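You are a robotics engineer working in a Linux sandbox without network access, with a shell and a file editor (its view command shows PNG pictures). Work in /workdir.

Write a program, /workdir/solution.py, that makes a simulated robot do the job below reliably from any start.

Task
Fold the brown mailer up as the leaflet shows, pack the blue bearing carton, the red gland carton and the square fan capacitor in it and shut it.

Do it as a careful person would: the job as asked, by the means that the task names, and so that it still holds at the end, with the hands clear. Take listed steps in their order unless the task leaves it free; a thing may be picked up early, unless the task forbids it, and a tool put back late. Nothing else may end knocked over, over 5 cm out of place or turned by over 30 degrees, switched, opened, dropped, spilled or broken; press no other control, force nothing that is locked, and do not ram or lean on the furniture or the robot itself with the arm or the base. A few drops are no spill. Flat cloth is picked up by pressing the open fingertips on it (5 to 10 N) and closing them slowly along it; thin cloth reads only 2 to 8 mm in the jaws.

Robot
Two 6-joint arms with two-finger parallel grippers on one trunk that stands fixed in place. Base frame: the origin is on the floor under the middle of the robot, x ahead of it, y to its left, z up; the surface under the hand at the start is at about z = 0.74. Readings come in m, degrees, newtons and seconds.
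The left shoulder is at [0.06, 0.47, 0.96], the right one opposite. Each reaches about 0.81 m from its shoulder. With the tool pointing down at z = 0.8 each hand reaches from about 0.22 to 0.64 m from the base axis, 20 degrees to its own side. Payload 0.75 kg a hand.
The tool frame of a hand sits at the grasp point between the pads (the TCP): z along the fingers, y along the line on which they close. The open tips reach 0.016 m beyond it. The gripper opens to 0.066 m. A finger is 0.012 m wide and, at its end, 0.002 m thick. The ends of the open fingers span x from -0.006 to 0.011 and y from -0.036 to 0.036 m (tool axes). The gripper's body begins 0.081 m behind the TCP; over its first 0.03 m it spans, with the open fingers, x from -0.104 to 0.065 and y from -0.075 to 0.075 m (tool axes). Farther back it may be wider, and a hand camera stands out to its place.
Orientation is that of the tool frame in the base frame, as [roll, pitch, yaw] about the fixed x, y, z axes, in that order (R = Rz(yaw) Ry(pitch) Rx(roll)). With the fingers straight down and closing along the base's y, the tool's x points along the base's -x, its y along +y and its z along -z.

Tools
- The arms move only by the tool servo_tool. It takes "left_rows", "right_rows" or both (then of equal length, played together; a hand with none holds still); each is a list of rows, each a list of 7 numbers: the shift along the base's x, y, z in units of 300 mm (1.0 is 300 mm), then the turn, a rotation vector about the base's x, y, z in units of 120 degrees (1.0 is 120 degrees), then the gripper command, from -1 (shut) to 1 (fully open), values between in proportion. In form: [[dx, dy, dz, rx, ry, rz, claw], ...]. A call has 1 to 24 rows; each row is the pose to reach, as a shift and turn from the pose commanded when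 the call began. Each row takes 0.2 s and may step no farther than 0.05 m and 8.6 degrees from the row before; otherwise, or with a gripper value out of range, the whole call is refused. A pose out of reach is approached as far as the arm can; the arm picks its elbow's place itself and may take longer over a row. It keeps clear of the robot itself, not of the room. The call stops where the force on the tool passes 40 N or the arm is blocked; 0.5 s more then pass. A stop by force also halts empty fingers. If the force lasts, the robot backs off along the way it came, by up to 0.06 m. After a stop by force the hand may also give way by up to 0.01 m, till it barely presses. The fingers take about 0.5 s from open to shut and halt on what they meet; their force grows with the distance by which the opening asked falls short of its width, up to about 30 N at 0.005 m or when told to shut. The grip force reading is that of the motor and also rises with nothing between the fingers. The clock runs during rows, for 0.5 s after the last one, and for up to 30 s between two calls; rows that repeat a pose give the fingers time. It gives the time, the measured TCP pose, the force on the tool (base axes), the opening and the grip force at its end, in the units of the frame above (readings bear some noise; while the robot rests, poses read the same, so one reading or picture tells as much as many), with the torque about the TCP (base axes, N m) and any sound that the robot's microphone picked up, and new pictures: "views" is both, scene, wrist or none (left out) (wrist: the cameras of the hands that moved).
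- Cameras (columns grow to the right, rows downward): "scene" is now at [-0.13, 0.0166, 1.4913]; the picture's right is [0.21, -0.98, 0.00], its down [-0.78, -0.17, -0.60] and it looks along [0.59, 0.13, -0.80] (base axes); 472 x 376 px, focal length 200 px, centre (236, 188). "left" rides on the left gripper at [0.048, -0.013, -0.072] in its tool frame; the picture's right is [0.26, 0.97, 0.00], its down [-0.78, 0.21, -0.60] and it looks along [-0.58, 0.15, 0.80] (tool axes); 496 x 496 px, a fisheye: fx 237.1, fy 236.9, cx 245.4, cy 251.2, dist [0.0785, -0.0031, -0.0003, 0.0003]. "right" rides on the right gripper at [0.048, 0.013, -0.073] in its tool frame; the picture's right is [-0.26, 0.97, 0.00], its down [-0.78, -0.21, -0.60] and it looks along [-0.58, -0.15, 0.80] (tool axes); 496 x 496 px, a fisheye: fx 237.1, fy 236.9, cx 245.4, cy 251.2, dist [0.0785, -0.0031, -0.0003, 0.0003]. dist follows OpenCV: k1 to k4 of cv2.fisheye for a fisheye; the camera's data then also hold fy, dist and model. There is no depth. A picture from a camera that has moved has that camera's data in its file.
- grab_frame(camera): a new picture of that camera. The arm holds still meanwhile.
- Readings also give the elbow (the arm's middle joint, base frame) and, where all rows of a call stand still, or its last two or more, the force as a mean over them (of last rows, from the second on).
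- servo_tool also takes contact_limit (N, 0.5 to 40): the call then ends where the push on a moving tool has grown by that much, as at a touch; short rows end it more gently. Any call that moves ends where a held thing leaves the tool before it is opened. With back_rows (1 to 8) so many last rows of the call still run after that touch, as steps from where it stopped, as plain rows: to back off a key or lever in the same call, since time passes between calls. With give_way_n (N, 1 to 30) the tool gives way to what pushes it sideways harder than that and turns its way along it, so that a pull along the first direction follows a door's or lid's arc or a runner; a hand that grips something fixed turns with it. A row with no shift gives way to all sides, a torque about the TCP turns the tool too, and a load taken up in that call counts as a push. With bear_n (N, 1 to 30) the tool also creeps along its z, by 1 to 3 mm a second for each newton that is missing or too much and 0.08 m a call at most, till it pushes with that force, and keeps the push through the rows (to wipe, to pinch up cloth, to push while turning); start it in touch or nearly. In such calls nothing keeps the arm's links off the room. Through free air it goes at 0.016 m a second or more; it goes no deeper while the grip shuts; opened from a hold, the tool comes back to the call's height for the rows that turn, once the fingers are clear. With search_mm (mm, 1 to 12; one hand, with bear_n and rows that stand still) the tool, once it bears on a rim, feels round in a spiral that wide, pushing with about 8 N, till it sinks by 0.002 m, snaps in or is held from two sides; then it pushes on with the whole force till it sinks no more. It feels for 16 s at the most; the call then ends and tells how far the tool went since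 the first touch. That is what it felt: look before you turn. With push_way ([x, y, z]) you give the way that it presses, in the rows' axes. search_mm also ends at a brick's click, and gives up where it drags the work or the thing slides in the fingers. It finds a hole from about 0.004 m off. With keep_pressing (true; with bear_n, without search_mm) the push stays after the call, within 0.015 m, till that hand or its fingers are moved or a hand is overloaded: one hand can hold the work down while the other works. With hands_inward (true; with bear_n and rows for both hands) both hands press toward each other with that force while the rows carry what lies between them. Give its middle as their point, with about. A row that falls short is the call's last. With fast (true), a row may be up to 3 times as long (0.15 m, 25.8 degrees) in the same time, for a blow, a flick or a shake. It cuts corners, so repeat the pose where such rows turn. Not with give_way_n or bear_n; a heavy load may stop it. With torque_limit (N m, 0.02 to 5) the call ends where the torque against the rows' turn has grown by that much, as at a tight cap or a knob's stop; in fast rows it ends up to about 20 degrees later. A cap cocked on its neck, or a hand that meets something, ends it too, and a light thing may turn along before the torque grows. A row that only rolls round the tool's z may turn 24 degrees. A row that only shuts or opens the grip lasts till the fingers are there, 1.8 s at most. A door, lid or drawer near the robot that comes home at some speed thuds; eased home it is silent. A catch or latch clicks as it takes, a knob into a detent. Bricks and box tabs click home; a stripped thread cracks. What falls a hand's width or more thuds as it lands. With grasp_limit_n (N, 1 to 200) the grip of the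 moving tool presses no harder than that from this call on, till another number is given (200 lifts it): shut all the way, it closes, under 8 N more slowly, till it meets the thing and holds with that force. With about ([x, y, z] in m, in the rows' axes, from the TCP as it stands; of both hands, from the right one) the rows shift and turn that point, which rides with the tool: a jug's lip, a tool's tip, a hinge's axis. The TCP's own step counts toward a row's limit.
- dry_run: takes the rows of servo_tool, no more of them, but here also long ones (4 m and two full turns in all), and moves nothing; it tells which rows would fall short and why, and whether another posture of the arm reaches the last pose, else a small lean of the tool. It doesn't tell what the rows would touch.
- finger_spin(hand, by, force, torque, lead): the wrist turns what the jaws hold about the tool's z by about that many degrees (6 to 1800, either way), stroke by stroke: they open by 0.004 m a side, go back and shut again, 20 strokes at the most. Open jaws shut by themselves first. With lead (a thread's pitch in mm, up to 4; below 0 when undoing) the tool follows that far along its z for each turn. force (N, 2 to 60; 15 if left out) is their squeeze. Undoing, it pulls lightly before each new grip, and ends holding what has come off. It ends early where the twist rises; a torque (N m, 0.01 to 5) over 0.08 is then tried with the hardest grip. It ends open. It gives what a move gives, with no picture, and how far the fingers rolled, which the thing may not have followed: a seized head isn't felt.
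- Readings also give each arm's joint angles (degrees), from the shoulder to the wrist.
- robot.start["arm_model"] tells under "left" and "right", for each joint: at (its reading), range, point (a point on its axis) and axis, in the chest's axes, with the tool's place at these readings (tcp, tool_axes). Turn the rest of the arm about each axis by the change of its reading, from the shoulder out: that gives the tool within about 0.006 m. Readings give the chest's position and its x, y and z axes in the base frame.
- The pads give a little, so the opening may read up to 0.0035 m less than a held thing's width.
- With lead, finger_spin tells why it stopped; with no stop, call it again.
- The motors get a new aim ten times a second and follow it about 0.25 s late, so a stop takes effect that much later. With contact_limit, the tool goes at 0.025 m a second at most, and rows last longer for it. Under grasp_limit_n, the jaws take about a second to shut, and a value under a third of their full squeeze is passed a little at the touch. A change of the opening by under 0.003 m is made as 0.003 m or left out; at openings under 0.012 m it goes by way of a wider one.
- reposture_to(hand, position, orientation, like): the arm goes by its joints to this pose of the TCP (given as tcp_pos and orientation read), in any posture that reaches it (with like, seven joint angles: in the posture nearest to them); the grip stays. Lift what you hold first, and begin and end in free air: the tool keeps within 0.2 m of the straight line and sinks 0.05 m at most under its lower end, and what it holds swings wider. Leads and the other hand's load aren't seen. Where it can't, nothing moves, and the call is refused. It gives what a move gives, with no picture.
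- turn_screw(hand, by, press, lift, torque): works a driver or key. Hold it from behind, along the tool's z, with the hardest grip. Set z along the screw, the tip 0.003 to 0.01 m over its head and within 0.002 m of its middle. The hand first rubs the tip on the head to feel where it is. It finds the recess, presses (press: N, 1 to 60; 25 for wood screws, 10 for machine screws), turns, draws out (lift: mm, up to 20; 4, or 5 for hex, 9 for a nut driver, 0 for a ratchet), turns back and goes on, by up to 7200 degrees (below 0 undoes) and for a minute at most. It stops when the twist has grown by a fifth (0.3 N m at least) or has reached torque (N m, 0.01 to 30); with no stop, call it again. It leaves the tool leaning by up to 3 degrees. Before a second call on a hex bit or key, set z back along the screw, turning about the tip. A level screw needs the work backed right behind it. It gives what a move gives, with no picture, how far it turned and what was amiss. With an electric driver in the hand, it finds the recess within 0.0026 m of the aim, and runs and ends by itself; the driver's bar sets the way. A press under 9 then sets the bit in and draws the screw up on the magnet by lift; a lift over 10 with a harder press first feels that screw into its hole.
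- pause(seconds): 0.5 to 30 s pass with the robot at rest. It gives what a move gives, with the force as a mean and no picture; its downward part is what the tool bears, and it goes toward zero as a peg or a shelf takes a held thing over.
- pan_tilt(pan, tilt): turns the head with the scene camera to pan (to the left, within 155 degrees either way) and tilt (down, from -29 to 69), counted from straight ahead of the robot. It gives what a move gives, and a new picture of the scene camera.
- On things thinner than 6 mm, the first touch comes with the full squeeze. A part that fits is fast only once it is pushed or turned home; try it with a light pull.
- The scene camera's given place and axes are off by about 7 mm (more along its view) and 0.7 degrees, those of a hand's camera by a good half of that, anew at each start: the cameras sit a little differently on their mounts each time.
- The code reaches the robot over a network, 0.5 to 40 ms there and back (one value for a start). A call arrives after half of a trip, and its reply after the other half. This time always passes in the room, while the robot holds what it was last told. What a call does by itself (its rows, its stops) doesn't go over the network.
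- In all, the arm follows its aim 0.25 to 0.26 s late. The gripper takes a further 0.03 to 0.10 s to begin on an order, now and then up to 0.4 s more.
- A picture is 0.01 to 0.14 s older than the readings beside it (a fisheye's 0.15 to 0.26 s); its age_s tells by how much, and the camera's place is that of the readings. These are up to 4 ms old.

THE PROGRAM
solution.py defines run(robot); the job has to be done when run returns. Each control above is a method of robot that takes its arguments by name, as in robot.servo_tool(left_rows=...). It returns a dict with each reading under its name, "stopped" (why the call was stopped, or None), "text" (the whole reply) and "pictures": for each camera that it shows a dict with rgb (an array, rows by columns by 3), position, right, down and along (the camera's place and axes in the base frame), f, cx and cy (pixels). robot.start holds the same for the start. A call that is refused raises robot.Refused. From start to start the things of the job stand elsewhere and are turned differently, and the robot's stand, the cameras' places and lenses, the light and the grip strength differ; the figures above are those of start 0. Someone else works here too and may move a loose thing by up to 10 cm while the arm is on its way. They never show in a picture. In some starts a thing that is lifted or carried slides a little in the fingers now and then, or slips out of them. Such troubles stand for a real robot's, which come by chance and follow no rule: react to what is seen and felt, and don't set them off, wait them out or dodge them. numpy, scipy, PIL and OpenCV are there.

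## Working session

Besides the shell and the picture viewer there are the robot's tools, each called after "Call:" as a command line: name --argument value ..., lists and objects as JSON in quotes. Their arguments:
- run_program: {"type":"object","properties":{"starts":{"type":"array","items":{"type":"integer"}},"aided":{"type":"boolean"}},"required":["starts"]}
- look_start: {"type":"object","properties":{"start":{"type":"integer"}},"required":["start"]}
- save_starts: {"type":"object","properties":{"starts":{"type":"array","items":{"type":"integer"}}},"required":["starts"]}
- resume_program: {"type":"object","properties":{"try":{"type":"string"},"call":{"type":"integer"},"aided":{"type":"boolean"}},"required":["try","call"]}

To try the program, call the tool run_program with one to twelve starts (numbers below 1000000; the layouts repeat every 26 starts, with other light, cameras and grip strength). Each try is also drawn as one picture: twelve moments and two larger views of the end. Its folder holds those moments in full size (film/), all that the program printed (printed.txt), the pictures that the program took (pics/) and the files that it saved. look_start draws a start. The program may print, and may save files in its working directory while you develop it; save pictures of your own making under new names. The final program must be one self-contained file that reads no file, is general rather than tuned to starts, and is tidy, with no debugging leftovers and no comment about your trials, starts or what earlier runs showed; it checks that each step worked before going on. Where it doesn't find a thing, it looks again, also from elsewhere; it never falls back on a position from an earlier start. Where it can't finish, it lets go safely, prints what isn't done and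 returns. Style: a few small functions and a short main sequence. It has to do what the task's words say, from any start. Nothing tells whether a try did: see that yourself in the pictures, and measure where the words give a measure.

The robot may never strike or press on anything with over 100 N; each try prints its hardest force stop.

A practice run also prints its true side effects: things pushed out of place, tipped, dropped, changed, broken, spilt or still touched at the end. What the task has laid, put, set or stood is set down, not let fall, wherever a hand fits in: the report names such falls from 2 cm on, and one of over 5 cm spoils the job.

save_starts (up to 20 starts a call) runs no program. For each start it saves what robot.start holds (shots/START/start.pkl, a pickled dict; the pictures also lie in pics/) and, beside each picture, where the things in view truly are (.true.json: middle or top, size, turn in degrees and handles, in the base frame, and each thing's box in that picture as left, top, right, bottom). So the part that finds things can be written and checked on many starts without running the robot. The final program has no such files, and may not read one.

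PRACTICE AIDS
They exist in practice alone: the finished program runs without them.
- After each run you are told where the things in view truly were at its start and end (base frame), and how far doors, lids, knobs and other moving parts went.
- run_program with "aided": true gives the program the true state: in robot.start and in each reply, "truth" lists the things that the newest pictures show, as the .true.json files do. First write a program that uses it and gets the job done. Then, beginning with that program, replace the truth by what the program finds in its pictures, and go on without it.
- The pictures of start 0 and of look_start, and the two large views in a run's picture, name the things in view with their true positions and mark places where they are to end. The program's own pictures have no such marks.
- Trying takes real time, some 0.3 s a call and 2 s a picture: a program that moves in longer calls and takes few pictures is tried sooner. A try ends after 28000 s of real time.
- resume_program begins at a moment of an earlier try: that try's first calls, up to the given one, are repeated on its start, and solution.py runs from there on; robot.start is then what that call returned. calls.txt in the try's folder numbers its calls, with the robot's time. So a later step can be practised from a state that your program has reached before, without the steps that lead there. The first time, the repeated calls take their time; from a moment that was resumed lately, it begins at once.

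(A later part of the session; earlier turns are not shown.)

```bash
cd /workdir && wc -l lib.py job.py && cat lib.py
```

```text
  629 lib.py
  741 job.py
 1370 total
import re

import cv2
import numpy as np
from scipy.optimize import least_squares
from scipy.spatial.transform import Rotation

def say(*a): print(*[round(float(x),1) if isinstance(x,(float,np.floating)) else x for x in a])
inv = np.linalg.inv
norm = np.linalg.norm
HANDS = ('left', 'right')
SIDE = {'left': 1, 'right': -1}
TABLE = 740.0
CARD = 3.0
TABLE_COLOUR = (97, 119, 105)

# ---------------------------------------------------------------- rigid motions (mm, degrees)

def turn(vector):
    return cv2.Rodrigues(np.radians(np.asarray(vector, float)))[0]

def turn_of(R):
    return Rotation.from_matrix(R[:3, :3]).as_rotvec(degrees=True)

def pose(R=np.eye(3), p=(0, 0, 0)):
    T = np.eye(4)
    T[:3, :3], T[:3, 3] = R, p
    return T

def nudge(x):
    return pose(turn(x[:3]), x[3:])

def about(point, vector):
    R = turn(vector)
    return pose(R, point - R @ point)

def apply(T, points):
    return np.asarray(points, float) @ T[:3, :3].T + T[:3, 3]

def unit(v):
    v = np.asarray(v, float)
    return v / (norm(v, axis=-1, keepdims=True) + 1e-12)

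def planar(x, y, yaw):
    return pose(turn([0, 0, yaw]), [x, y, TABLE])

def yaw_of(T):
    return np.degrees(np.arctan2(T[1, 0], T[0, 0]))

def apart(A, B):
    return norm((A - B)[:3, 3]) + norm(turn_of(A @ inv(B))) * 1.5

def blend(A, B, s, point=np.zeros(3)):
    R = turn(turn_of(B[:3, :3] @ A[:3, :3].T) * s) @ A[:3, :3]
    return pose(R, (1 - s) * apply(A, point) + s * apply(B, point) - R @ point)

# ---------------------------------------------------------------- cameras

def project(pic, P):
    if 'dist' not in pic:
        return P[..., :2] / np.maximum(P[..., 2:], 1) * pic['f'] + [pic['cx'], pic['cy']]
    r = np.hypot(P[..., 0], P[..., 1]) + 1e-9
    t = np.arctan2(r, P[..., 2])
    bent = t * np.polyval([*pic['dist'][::-1], 1], t * t)
    return P[..., :2] * (bent / r)[..., None] * [pic['f'], pic['fy']] + [pic['cx'], pic['cy']]

def stated_camera(pic):
    R = Rotation.from_matrix(np.array([pic['right'], pic['down'], pic['along']]).T).as_matrix()
    return pose(R, np.array(pic['position']) * 1000)

def sample(image, px, outside=0):
    px = px.astype(np.float32)
    return cv2.remap(image, px[..., 0], px[..., 1], cv2.INTER_LINEAR, borderValue=outside)

def edge_normals(pic, T, P, tangent, outward):
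    at = project(pic, apply(T, P))
    n = unit(project(pic, apply(T, P + tangent)) - at)[:, ::-1] * [1, -1]
    return at, n * np.sign(((project(pic, apply(T, P + outward)) - at) * n).sum(1))[:, None]

def find_steps(image, at, n, reach, gate=None):
    """Where the image falls most steeply along each normal: the places and the heights of the steps."""
    o = np.arange(-reach - 1.5, reach + 1.51, .25)
    line = at[:, None] + o[:, None] * n[:, None]
    s = sample(image, line)
    fall = s[:, :-8] - s[:, 8:]
    if gate is not None:
        fall = fall * gate(line[:, :-8], line[:, 8:])
    i, k = fall[:, 2:-2].argmax(1) + 2, np.arange(len(at))
    a, b, c = fall[k, i - 2], fall[k, i], fall[k, i + 2]
    off = o[i + 4] + np.clip(.25 * (a - c) / (a - 2 * b + c - 1e-6), -.5, .5)
    return at + off[:, None] * n, np.where(abs(off) < reach - .1, b, 0)

# ---------------------------------------------------------------- the mailer

def both_v(half):
    return half + [(u, -v) for u, v in half[::-1]]

def both_u(half):
    return half + [(-u, v) for u, v in half[::-1]]

def blank():
    """Each panel: parent, a point of its crease, the crease's axis, outline (u to the lid, v to the left)."""
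    ear = [(59.5, 95), (59.5, 143), (64, 147.3), (101.5, 147.3), (115.5, 123), (118, 95)]
    wing = [(122.5, 87), (123.5, 97), (128, 107), (139.5, 120), (153, 131), (169, 141), (204, 141), (223, 87)]
    panels = {
        'base': (None, None, None, both_v([(56.5, 98.2), (-56.5, 98.2)])),
        'back': ('base', (56.5, 0), (0, -1), both_v([(56.5, 95), (119.5, 95)])),
        'front': ('base', (-56.5, 0), (0, 1), both_v([(-56.5, 95), (-119.5, 95), (-119.5, 10), (-112.5, 7)])),
        'lid': ('back', (119.5, 0), (0, -1), both_v([(119.5, 87.3), (229.5, 87.3)])),
        'tuck': ('lid', (229.5, 0), (0, -1), both_v([(229.5, 82.7), (268, 82.8), (277, 79.8), (283.3, 73), (286.3, 62)]))}
    for hand, s in SIDE.items():
        for name, parent, v, outline in (
                ('back ear', 'back', 95, ear), ('front ear', 'front', 95, [(-u, v) for u, v in ear]),
                ('wing', 'lid', 87, wing), ('outer', 'base', 98.2, both_u([(58, 98.2), (58, 161.3)])),
                ('top', hand + ' outer', 161.3, both_u([(54.2, 161.3), (54, 168.2)])),
                ('inner', hand + ' top', 168.2, both_u([(54, 168.2), (50.7, 229.7)]))):
            panels[hand + ' ' + name] = (parent, (0, s * v), (s, 0), [(u, s * v) for u, v in outline])
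    return panels

PANELS = blank()
OUTLINES = {name: np.array(p[3], np.float32) for name, p in PANELS.items()}

def panel_frames(angles):
    frames = {'base': np.eye(4)}
    for name, (parent, point, axis, _) in list(PANELS.items())[1:]:
        frames[name] = frames[parent] @ about(np.r_[point, CARD / 2], np.r_[axis, 0] * angles.get(name, 0))
    return frames

def within(outline, p):
    return cv2.pointPolygonTest(outline, (float(p[0]), float(p[1])), False) >= 0

def rim(name, step=4):
    """Points along a panel's outline with their outward normals."""
    q, out = OUTLINES[name], []
    for a, b in zip(q, np.roll(q, -1, 0)):
        n, count = unit([b[1] - a[1], a[0] - b[0]]), int(norm(b - a) / step)
        n *= -1 if within(q, (a + b) / 2 + n * .3) else 1
        out += [[*(a + (b - a) * (k + .5) / count), CARD, *n, 0] for k in range(count)]
    return np.array(out)

FLAT_RIM = np.array([r for name in PANELS for r in rim(name)
                     if not any(within(q, r[:2] + r[3:5] * d) for q in OUTLINES.values() for d in (1, 3, 6))])

def balanced(rgb):
    """The picture with its warmth and brightness set by the table's top."""
    r, g, b = np.log(cv2.GaussianBlur(rgb.astype(np.float32), (0, 0), 2) + 4).transpose(2, 0, 1)
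    top = (g - (r + b) / 2 > .07) & (g - r > .04) & (g > 4)
    gain = np.log(TABLE_COLOUR / np.median(rgb[top], 0)) if top.sum() > 500 else np.zeros(3)
    return (rgb * np.exp([gain[0], (gain[0] + gain[2]) / 2, gain[2]])).astype(np.float32)

def colours(rgb):
    """How much each pixel looks like the green top, like card, white, blue, red or black: each from 0 to 1."""
    r, g, b = np.log(cv2.GaussianBlur(rgb, (0, 0), .8) + 4).transpose(2, 0, 1)
    over = lambda value, least, span=.08: np.clip((value - least) / span, 0, 1)
    out = {'blue': over(b - np.maximum(g, r), .12), 'red': over(r - g, .3) * over(b - g, -.22), 'white': over(np.minimum(r, b), 4.9, .2)}
    out['card'] = over(r - b, .2) * (1 - out['red']) * (r > g)
    out['green'] = over(g - r, .04) * (1 - out['blue'])
    out['white'] *= (1 - out['card']) * (1 - out['green'])
    tint, top = g - (r + b) / 2, out['green'] > .5
    out['grey'] = over(np.median(np.r_[tint[top], .15]) - tint, .075, .05) * (1 - out['card']) * (1 - out['red']) * (1 - out['blue'])
    out['black'] = out['grey'] * over(np.median(np.r_[g[top], 4.7]) - g, .15, .15)
    return out

def card_shade(rgb):
    """+1 where a picture shows card, -1 where it shows the green top or anything pale, 0 where it can't tell."""
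    seen = colours(rgb)
    return seen['card'] - seen['green'] - seen['white']

def top_view(pic, camera, centre, size, step, z=TABLE + CARD):
    X, Y = np.meshgrid(*(middle + np.arange(-half, half + step / 2, step) for middle, half in zip(centre, np.broadcast_to(size, 2))), indexing='ij')
    P = np.stack([X, Y, np.full_like(X, z)], -1)
    return sample(pic['rgb'].astype(np.float32), project(pic, apply(inv(camera), P)), TABLE_COLOUR), P

def search(view, faces, shade, centre, size, yaws, step, rim=20, barred=lambda P: 0):
    """Where on the table a body's shadow, cast from the camera, best covers the pixels that `shade` rates high; and how well."""
    eye = view[1][:3, 3]
    cast = lambda P: (eye + (P - eye) * (eye[2] - TABLE) / (eye[2] - P[:, 2:]))[:, :2] - centre
    shadows = {yaw: [cast(apply(planar(*centre, yaw), face)) / step for face in faces] for yaw in yaws}
    half = int(max(abs(q).max() for shadow in shadows.values() for q in shadow) + 2 * rim / step)
    rgb, P = top_view(*view, centre, (half + np.floor_divide(size, step)) * step, step, TABLE)
    rating, best = shade(rgb).astype(np.float32), (None, -np.inf)
    for yaw, shadow in shadows.items():
        shape = np.zeros((2 * half + 1,) * 2, np.float32)
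        for q in shadow:
            cv2.fillPoly(shape, [np.round((q[:, ::-1] + half) * 16).astype(np.int32)], 1, shift=4)
        shape -= cv2.GaussianBlur(shape, (0, 0), rim / step)
        score = cv2.matchTemplate(rating, shape, cv2.TM_CCORR) / abs(shape).sum() - barred(P[half:-half, half:-half])
        i, j = np.unravel_index(score.argmax(), score.shape)
        if score[i, j] > best[1]:
            best = planar(*P[i + half, j + half, :2], yaw), float(score[i, j])
    return best

def search_mailer(view, angles, centre, size, yaws):
    frames = panel_frames(angles)
    return search(view, [apply(frames[name], np.c_[q, np.full(len(q), CARD)]) for name, q in OUTLINES.items()], card_shade, centre, size, yaws, 4)

ITEMS = {'square fan capacitor': ('black', 47, 30, 17), 'blue bearing carton': ('blue', 46, 46, 16), 'red gland carton': ('red', 42, 42, 18)}

def search_item(view, name, centre, size, step, **options):
    colour, length, width, height = ITEMS[name]
    def shade(rgb):
        seen = colours(rgb)
        near = lambda mask: cv2.dilate(cv2.blur(mask, (int(4 / step),) * 2), np.ones((int(40 / step) | 1,) * 2))
        if step == 1:
            seen['black'] = seen['grey'] * (1 - seen['white'])
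        own = (seen['grey'] + seen['red'] + seen['blue']) * near(seen[colour])
        if colour == 'black':
            own *= 1 - near(seen['red'] + seen['blue'])
        return own - (1 - own) * (1 - .7 * seen['white'])
    foot = np.array([[1, 1, 0], [-1, 1, 0], [-1, -1, 0], [1, -1, 0]]) * [length / 2, width / 2, 0]
    top = foot + [0, 0, height]
    faces = [top] + [np.array([foot[k - 1], foot[k], top[k], top[k - 1]]) for k in range(4)]
    return search(view, faces, shade, centre, size, np.arange(0, 90 if length == width else 180, 2.5 * step), step, 8, **options)

def free_depth(view):
    """How far back the table is free in the middle, up to the leaflet's foot."""
    rgb, P = top_view(*view, (700, 0), (160, 240), 4, TABLE)
    white = cv2.morphologyEx((colours(rgb)['white'] > .5).astype(np.uint8), cv2.MORPH_OPEN, np.ones((2, 15)))
    return P[(white > 0) & (abs(P[..., 1]) < 150), 0].min(initial=850)

def fit_flat(pic, T, reaches=(12, 6, 3, 2), spread=(4, 20)):
    """The flat blank in the camera's frame, from a guess T; with the fit's information matrix and its points."""
    rgb, guess = pic['rgb'].astype(np.float32), T
    red = cv2.GaussianBlur(rgb[..., 0] - .5 * rgb[..., 1], (0, 0), .6)
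    lit = cv2.erode((cv2.GaussianBlur(rgb.max(2), (0, 0), 1) > 66).astype(np.float32), np.ones((3, 3)))
    N = FLAT_RIM[:, 3:]
    for reach in reaches:
        P = FLAT_RIM[:, :3].copy()
        P[((inv(T)[:3, 3] - P) * N).sum(1) > 0, 2] = 0
        at, n = edge_normals(pic, T, P, np.cross(N, [0, 0, 1]), N)
        seen, height = find_steps(red, at, n, reach)
        ok = (height > 12) & (sample(lit, (seen + n * 3)[None])[0] > .9)
        def misfit(x):
            U = nudge(x) @ T
            off = U @ inv(guess)
            return np.r_[((project(pic, apply(U, P[ok])) - seen[ok]) * n[ok]).sum(1),
                         turn_of(off) / spread[0] * .3, off[:3, 3] / spread[1] * .3]
        fit = least_squares(misfit, np.zeros(6), loss='cauchy', f_scale=max(.4, reach / 5), diff_step=None)
        T = nudge(fit.x) @ T
    return T, fit.jac.T @ fit.jac, int((abs(fit.fun[:-6]) < .6).sum())

RIMS = {name: rim(name, 3) for name in PANELS}

def cover(pic, T, frames):
    """The pixels that the mailer covers, with its base at T in the camera's frame."""
    mask = np.zeros(pic['rgb'].shape[:2], np.float32)
    for name, points in RIMS.items():
        for z in (0, CARD):
            P = apply(T @ frames[name], points[:, :3] * [1, 1, z / CARD])
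            P = P[P[:, 2] > .2 * norm(P, axis=1)]
            if len(P) > 2:
                cv2.fillPoly(mask, [np.round(project(pic, P) * 16).astype(np.int32)], 1, shift=4)
    return mask

def outline_matches(pic, T, frames, reach):
    """Points of each panel on the mailer's outline, and where the picture shows that outline."""
    rgb, mask, out = pic['rgb'].astype(np.float32), cover(pic, T, frames), {}
    warmth, card = cv2.GaussianBlur(rgb[..., 0] - rgb[..., 2], (0, 0), .6), colours(rgb)['card']
    leaves_card = lambda a, b: (sample(card, a + (a - b) * .4) > .5) * (sample(card, b + (b - a) * .7) < .5)
    lit = cv2.erode((cv2.GaussianBlur(rgb.max(2), (0, 0), 1) > 60).astype(np.float32), np.ones((3, 3)))
    for name, points in RIMS.items():
        U, P, N = T @ frames[name], points[:, :3].copy(), points[:, 3:]
        eye = inv(U)[:3, 3]
        P[(((eye - P) * N).sum(1) > 0) == (eye[2] > 0), 2] = 0
        at, n = edge_normals(pic, U, P, np.cross(N, [0, 0, 1]), N)
        seen, height = find_steps(warmth, at, n, reach, leaves_card)
        free = sample(mask, at[:, None] + n[:, None] * np.array([2, 3.5, 5])[:, None]).max(1) == 0
        ok = free & (height > 12) & (sample(lit, (seen + n * 3)[None])[0] > .9) & (apply(U, P)[:, 2] > 10)
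        out[name] = P[ok], seen[ok], n[ok]
    return out

def fit_mailer(views, box, angles, free, reaches=(12, 6, 3, 2), doubt=10):
    """The mailer's place on the table and the angles of the creases named in `free`, from its outline in the views."""
    def state(x):
        return box @ nudge([0, 0, x[2], x[0], x[1], 0]), {**angles, **{name: angles.get(name, 0) + a for name, a in zip(free, x[3:])}}
    def bases(x):
        return [nudge(np.r_[slip, 0, 0, 0]) @ inv(camera) @ state(x)[0] for (_, camera), slip in zip(views, x[3 + len(free):].reshape(-1, 3))]
    def misfit(x):
        frames = panel_frames(state(x)[1])
        return np.concatenate([((project(pic, apply(T @ frames[name], P)) - seen) * n).sum(1) for (pic, _), T, found in zip(views, bases(x), matches)
                               for name, (P, seen, n) in found.items() if len(P)] + [np.zeros(0)])
    spread = np.r_[doubt, doubt, doubt / 2, np.full(len(free), 15), np.full(3 * len(views), .04)]
    x = np.zeros(len(spread))
    for reach in reaches:
        matches = [outline_matches(pic, T, panel_frames(state(x)[1]), reach) for (pic, _), T in zip(views, bases(x))]
        scale = max(.5, reach / 4)
        x = least_squares(lambda x: np.r_[np.arctan(misfit(x) / scale) * scale, x / spread * .5], x, x_scale=spread, max_nfev=8).x
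    return *state(x), int((abs(misfit(x)) < 1).sum())

def search_angle(views, box, angles, name, choices):
    """The angle of one crease at which the mailer best covers the card that the views show."""
< truncated lines 296-370 >
...     q = self.inverse(blend(self.pose, X, s), q, -720)
        q[5] = (q[5] + 180) % 360 - 180
        spare = np.minimum(q - self.limits[:, 0], self.limits[:, 1] - q)
        return q, norm((self.forward(q) - X)[:3, 3]) < .5 and (spare > [5, 5, 20, 5, 5, 15]).all() and abs(q[4]) > 12

    def read(self, reply):
        R = Rotation.from_euler('xyz', reply[self.name + '_orientation'], degrees=True).as_matrix()
        self.reading = pose(R, np.array(reply[self.name + '_tcp_pos']) * 1000)
        self.q = self.inverse(self.reading, np.array(reply[self.name + '_joint angles'])[JOINTS])
        self.width = reply[self.name + '_width'] * 1000

    @property
    def pose(self):
        return self.forward(self.q + self.offsets)

    @property
    def target(self):
        return self.forward(self.aim + self.offsets)

    def fit_mount(self, shots):
        """Find how the camera sits on the hand from the fingers' outline in its pictures."""
        x = np.zeros(6)
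        for reach in (16, 8, 4, 2):
            found = []
            for pic, width in shots:
                green = cv2.GaussianBlur(pic['rgb'][..., 1].astype(np.float32), (0, 0), .6)
                P, tangent, outward = finger_edges(width)
                at, n = edge_normals(pic, inv(self.mount @ nudge(x)), P, tangent, outward)
                seen, height = find_steps(-green, at, n, reach, lambda a, b: sample(green, a) < 85)
                found.append((pic, P[height > 15], seen[height > 15], n[height > 15]))
            def misfit(x):
                T = inv(self.mount @ nudge(x))
                return np.concatenate([((project(pic, apply(T, P)) - seen) * n).sum(1) for pic, P, seen, n in found] + [x / [1, 1, 1, 6, 6, 12]])
            x = least_squares(misfit, x, loss='cauchy', f_scale=max(.4, reach / 5)).x
        self.mount = self.mount @ nudge(x)
        return x

def tool(at, along, across, point=TIP):
    """The hand's pose with its `point` at `at`, the fingers pointing `along` and closing `across`."""
    z = unit(along)
    y = unit(across - z * (z @ across))
    R = np.array([np.cross(y, z), y, z]).T
    return pose(R, at - R @ point)

def hand_at(at, yaw, lean=0, roll=0, point=TIP):
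    """Fingers down, leaning by `lean` toward the heading `yaw`, and rolled about themselves."""
    R = turn([0, 0, yaw]) @ turn([0, -lean, 0]) @ np.diag([-1., 1, -1]) @ turn([0, 0, roll])
    return pose(R, at - R @ point)

class Cell:
    squeeze, carrying, clicks = 200, None, 0

    def __init__(self, robot):
        self.robot, self.reply = robot, robot.start
        self.arms = {name: Arm(name, robot.start) for name in HANDS}
        self.box, self.scene_fix, self.angles, self.items = None, np.eye(4), {}, {}

    def take(self, reply):
        self.reply = reply
        self.clicks += ''.join(re.findall('heard:.*', reply['text'])).count('click')
        for arm in self.arms.values():
            arm.read(reply)

    def jump(self, name, X, over=False):
        """Go to a pose by the joints, with the wrist the usual way or turned over."""
        arm = self.arms[name]
        q = arm.inverse(X, arm.q + arm.offsets)
        if (q[4] < 0) != over:
            q = np.r_[q[:3], q[3] % 360 - 180, -q[4], q[5] % 360 - 180]
        arm.aim = arm.inverse(X, q) - arm.offsets
        self.order(arm, arm.forward(arm.aim + arm.bias), arm.aim)

    def order(self, arm, command, like):
        """Command a pose outright, where rows only give shifts from the last command."""
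        arm.command, angles = command, Rotation.from_matrix(command[:3, :3]).as_euler('xyz', degrees=True)
        self.take(self.robot.reposture_to(hand=arm.name, position=list(command[:3, 3] / 1000), orientation=list(angles), like=list(np.insert(like, 2, 0))))

    def move(self, speed=150, hold=2, **paths):
        """Lead the fingertips through poses; a pose may come paired with the opening to reach there."""
        paths = {name: [p if isinstance(p, tuple) else (p, None) for p in (path if isinstance(path, list) else [path])] for name, path in paths.items()}
        last = {name: (self.arms[name].target, self.arms[name].grip) for name in paths}
        steps = {name: [] for name in paths}
        for k in range(max(map(len, paths.values()))):
            legs = {}
            for name, path in paths.items():
                X, grip = path[min(k, len(path) - 1)]
                legs[name] = last[name], (last[name][0] if X is None else X, last[name][1] if grip is None else grip)
                last[name] = legs[name][1]
            count = int(max(max(norm(apply(A, TIP) - apply(B, TIP)) / speed / .2, norm(turn_of(B @ inv(A))) / 5.5, abs(g - h) / 25) for (A, g), (B, h) in legs.values()) + .999) or 1
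            for name, ((A, g), (B, h)) in legs.items():
                steps[name] += [(blend(A, B, s, TIP), g + s * (h - g)) for s in np.arange(1, count + 1) / count]
        return self.play({name: self.commands(self.arms[name], s, hold) for name, s in steps.items()})

    def commands(self, arm, steps, hold):
        """Poses to command so that the joints, which trail by their friction, pass through the steps."""
        out = []
        for X, grip in steps + steps[-1:] * hold:
            q = arm.inverse(X, arm.aim + arm.offsets, 8) - arm.offsets
            arm.trail = np.clip(arm.trail + (q - arm.aim) * 10, -1, 1)
            arm.aim, arm.grip = q, grip
            arm.borne = arm.borne + np.clip(arm.load - arm.borne, -3, 3)
            T, J = arm.forward(q, True)
            strain = (J[:3].T @ np.cross(T[:3, :3] @ arm.contact, arm.borne) + np.degrees(J[3:]).T @ arm.borne) / 1000 / STIFFNESS
            out.append((arm.forward(q + arm.trail * DEAD_BAND + arm.bias + strain), grip))
        return out

    def subdivide(self, commands):
        out = {name: [(self.arms[name].command, None)] for name in commands}
        for row in zip(*commands.values()):
            legs = [(poses, poses[-1][0], X, grip) for poses, (X, grip) in zip(out.values(), row)]
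            count = int(max(max(norm((B - A)[:3, 3]) / 48, norm(turn_of(B @ inv(A))) / 8.3) for _, A, B, _ in legs)) + 1
            for poses, A, B, grip in legs:
                poses += [(blend(A, B, (k + 1) / count), grip) for k in range(count)]
        return {name: poses[1:] for name, poses in out.items()}

    def play(self, commands):
        """Send the commands as rows; False if they were cut short. A stop resets both hands' commands, so these are then set anew."""
        for _ in range(40):
            commands, rows = self.subdivide(commands), {}
            for name, todo in commands.items():
                last = self.arms[name].command
                rows[name + '_rows'] = [[*(X[:3, 3] - last[:3, 3]) / 300, *turn_of(X @ inv(last)) / 120, float(np.clip(grip / OPEN * 2 - 1, -1, 1))] for X, grip in todo[:24]]
            self.take(self.robot.servo_tool(**rows, grasp_limit_n=self.squeeze))
            cut = self.reply['stopped'] or 'out of reach' in self.reply['text']
            slip = None if self.carrying else re.search(r'row (\d+).*held thing left', self.reply['text'])
            for name, arm in self.arms.items():
                todo = commands.get(name)
                if todo is None:
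                    if cut:
                        self.order(arm, arm.command, arm.q)
                elif slip:
                    self.order(arm, todo[int(slip[1]) - 1][0], arm.q)
                elif cut:
                    arm.aim = arm.q
                    self.order(arm, arm.forward(arm.q + arm.bias), arm.q)
                else:
                    arm.command = todo[:24][-1][0]
            if cut and not slip:
                return False
            commands = {name: todo[int(slip[1]) - 1 if slip else 24:] for name, todo in commands.items()}
            if not any(commands.values()):
                return True
        return False

    def swing(self, name, X, grip=None):
        """Go straight to a pose, turning the hand the way round that the wrist allows."""
        arm = self.arms[name]
        start, q = arm.target, arm.solve(X)[0]
        path = [(arm.forward(q * s + (1 - s) * (arm.aim + arm.offsets))[:3, :3], apply(blend(start, X, s, TIP), TIP)) for s in (.25, .5, .75)]
        return self.go(**{name: [(pose(R, p - R @ TIP), grip) for R, p in path] + [X]})

    def go(self, speed=150, within=1.5, **paths):
        """Move through free air, and make up for what the soft joints fall short."""
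        done = self.move(speed, **paths)
        goals = {name: self.arms[name].target for name in paths}
        for _ in range(3):
            for name in goals if done else ():
                arm = self.arms[name]
                arm.bias = np.clip(arm.bias + np.clip(arm.aim - arm.q, -1, 1) * .8 * (abs(arm.trail) > .9), -3, 3)
            goals = {name: X for name, X in goals.items() if norm(apply(X, TIP) - apply(self.arms[name].pose, TIP)) > within}
            if not done or not goals:
                break
            for name in goals:
                self.arms[name].aim = self.arms[name].q
            done = self.move(**goals)
        return done

    def push(self, name, path, speed=40, most=10, within=1.5):
        """Lead a hand through poses and openings against a light spring, aiming beyond each by what it falls short."""
        extra = np.zeros(3)
        for X, grip in path:
            for _ in range(3):
                self.move(speed, **{name: (pose(p=extra) @ X, grip)})
                short = apply(X, TIP) - apply(self.arms[name].pose, TIP)
                extra = np.clip(extra + short * .8, -most, most)
                if norm(short) < within:
                    break
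            say('push', short, extra)

    def view(self, name):
        """A new picture, with its camera's pose."""
        pic = self.robot.grab_frame(camera=name)['pictures'][name]
        camera = stated_camera(pic) @ self.scene_fix if name == 'scene' else self.arms[name].pose @ self.arms[name].mount
        return {**pic, 'rgb': balanced(pic['rgb'])}, camera

    def bare_view(self, name):
        """A new view with the hands painted over in the table's colour."""
        pic, camera = self.view(name)
        if name != 'scene':
            cv2.circle(pic['rgb'], (int(pic['cx']), int(pic['cy'])), 330, TABLE_COLOUR, 140)
            pic['rgb'][-70:] = TABLE_COLOUR
        for arm in self.arms.values():
            fingers = [(np.linspace(*ends, 9).reshape(-1, 3) + [0, arm.width / 2, 0]) * [1, s, 1] for s in (1, -1) for ends in (FINGER[:2], FINGER[2:])]
            for part in fingers + [np.vstack([BODY, BODY - [0, 0, 60]])] * (arm.name != name):
                P = apply(inv(camera) @ arm.pose, part)
                P = P[P[:, 2] > .1 * norm(P, axis=1)]
                if len(P):
                    hull = cv2.convexHull(project(pic, P).astype(np.int32))
                    cv2.polylines(cv2.fillConvexPoly(pic['rgb'], hull, TABLE_COLOUR), [hull], True, TABLE_COLOUR, 10)
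        return pic, camera

    def look(self, hands=(), free=(), search={}):
        """Bring the mailer's place, and the creases named, up to date; tells how far the mailer was from where it was thought to be."""
        before, scene, views = self.box, self.view('scene'), [self.view(name) for name in hands]
        (_, here), (there, elsewhere) = (search_mailer(scene, self.angles, self.box[:2, 3], size, yaw_of(self.box) + yaws)
                                         for size, yaws in ((12, np.arange(-3, 4, 3)), (140, np.arange(-32, 33, 4))))
        box = fit_mailer([scene], there if elsewhere > here + .04 else self.box, self.angles, free, (4, 3, 2))[0]
        if apart(box, self.box) > 5:
            self.box = box
        for name, choices in search.items():
            self.angles[name] = search_angle(views + [scene], self.box, self.angles, name, choices)
        free = [*free, *search]
        while hands:
            box, angles, self.count = fit_mailer(views, self.box, self.angles, free)
            steady = [name for name in free if abs(angles[name] - self.angles.get(name, 0)) < 18]
            if steady == free:
                self.box, self.angles = box, angles
                break
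            say('wild', {name: round(angles[name]) for name in free})
            free = steady
        return apart(before, self.box)

    def survey(self):
        """Look at the flat blank from several stations and fit the joints' zero errors to what is seen."""
        middle, sightings = np.array([np.clip(self.box[0, 3], 320, 360), self.box[1, 3] / 3, TABLE]), []
        for k, (at, yaw, lean, roll) in enumerate(STATIONS):
            self.go(within=30, **{name: (hand_at(middle + np.multiply(at, [1, s, 1]), s * yaw, lean, s * roll), OPEN) for name, s in SIDE.items()})
            for name, arm in self.arms.items():
                pic, camera = self.view(name)
                if k == 0:
                    arm.fit_mount([(pic, arm.width)])
                    camera = arm.pose @ arm.mount
                guess, _ = search_mailer((pic, camera), {}, self.box[:2, 3], 60, yaw_of(self.box) + np.arange(-10, 11, 2))
                T, information, count = fit_flat(pic, inv(camera) @ guess)
                if count > 60:
                    sightings.append((name, arm.q, T, information))
        return self.adjust(sightings)

    def align_scene(self):
        """Fit the scene camera's mounting to the flat blank, whose place the hands have measured."""
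        pic, camera = self.view('scene')
        T = fit_flat(pic, inv(camera) @ self.box, (9, 5, 3, 2), (1.5, 4))[0]
        self.scene_fix = self.scene_fix @ inv(camera) @ self.box @ inv(T)

    def adjust(self, sightings):
        """Fit the joints' zero errors and the blank's place to the sightings, leaving out those that don't agree."""
        x = np.r_[self.arms['left'].offsets, self.arms['right'].offsets, self.box[:2, 3], yaw_of(self.box)]
        slack = np.diag(np.square([.12, .12, .12, .6, .6, .6]))
        def misfit(x):
            out = [x[:12] / np.tile([1, 1, 1, 2, 2, 4], 2)]
            for name, q, T, information in sightings:
                arm = self.arms[name]
                off = inv(arm.forward(q + (x[:6] if name == 'left' else x[6:12])) @ arm.mount) @ planar(*x[12:]) @ inv(T)
                out.append(np.linalg.cholesky(inv(inv(information) * .3 + slack)).T @ np.r_[turn_of(off), off[:3, 3]])
            return np.concatenate(out)
        while all(sum(sighting[0] == name for sighting in sightings) >= 4 for name in HANDS):
            fit = least_squares(misfit, x, loss='soft_l1', f_scale=2)
            x, errors = fit.x, norm(fit.fun[12:].reshape(-1, 6), axis=1)
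            say('adjust', x, errors)
            if errors.max() < 5:
                self.arms['left'].offsets, self.arms['right'].offsets, self.box = x[:6], x[6:12], planar(*x[12:])
                return True
            del sightings[errors.argmax()]
        return False
```

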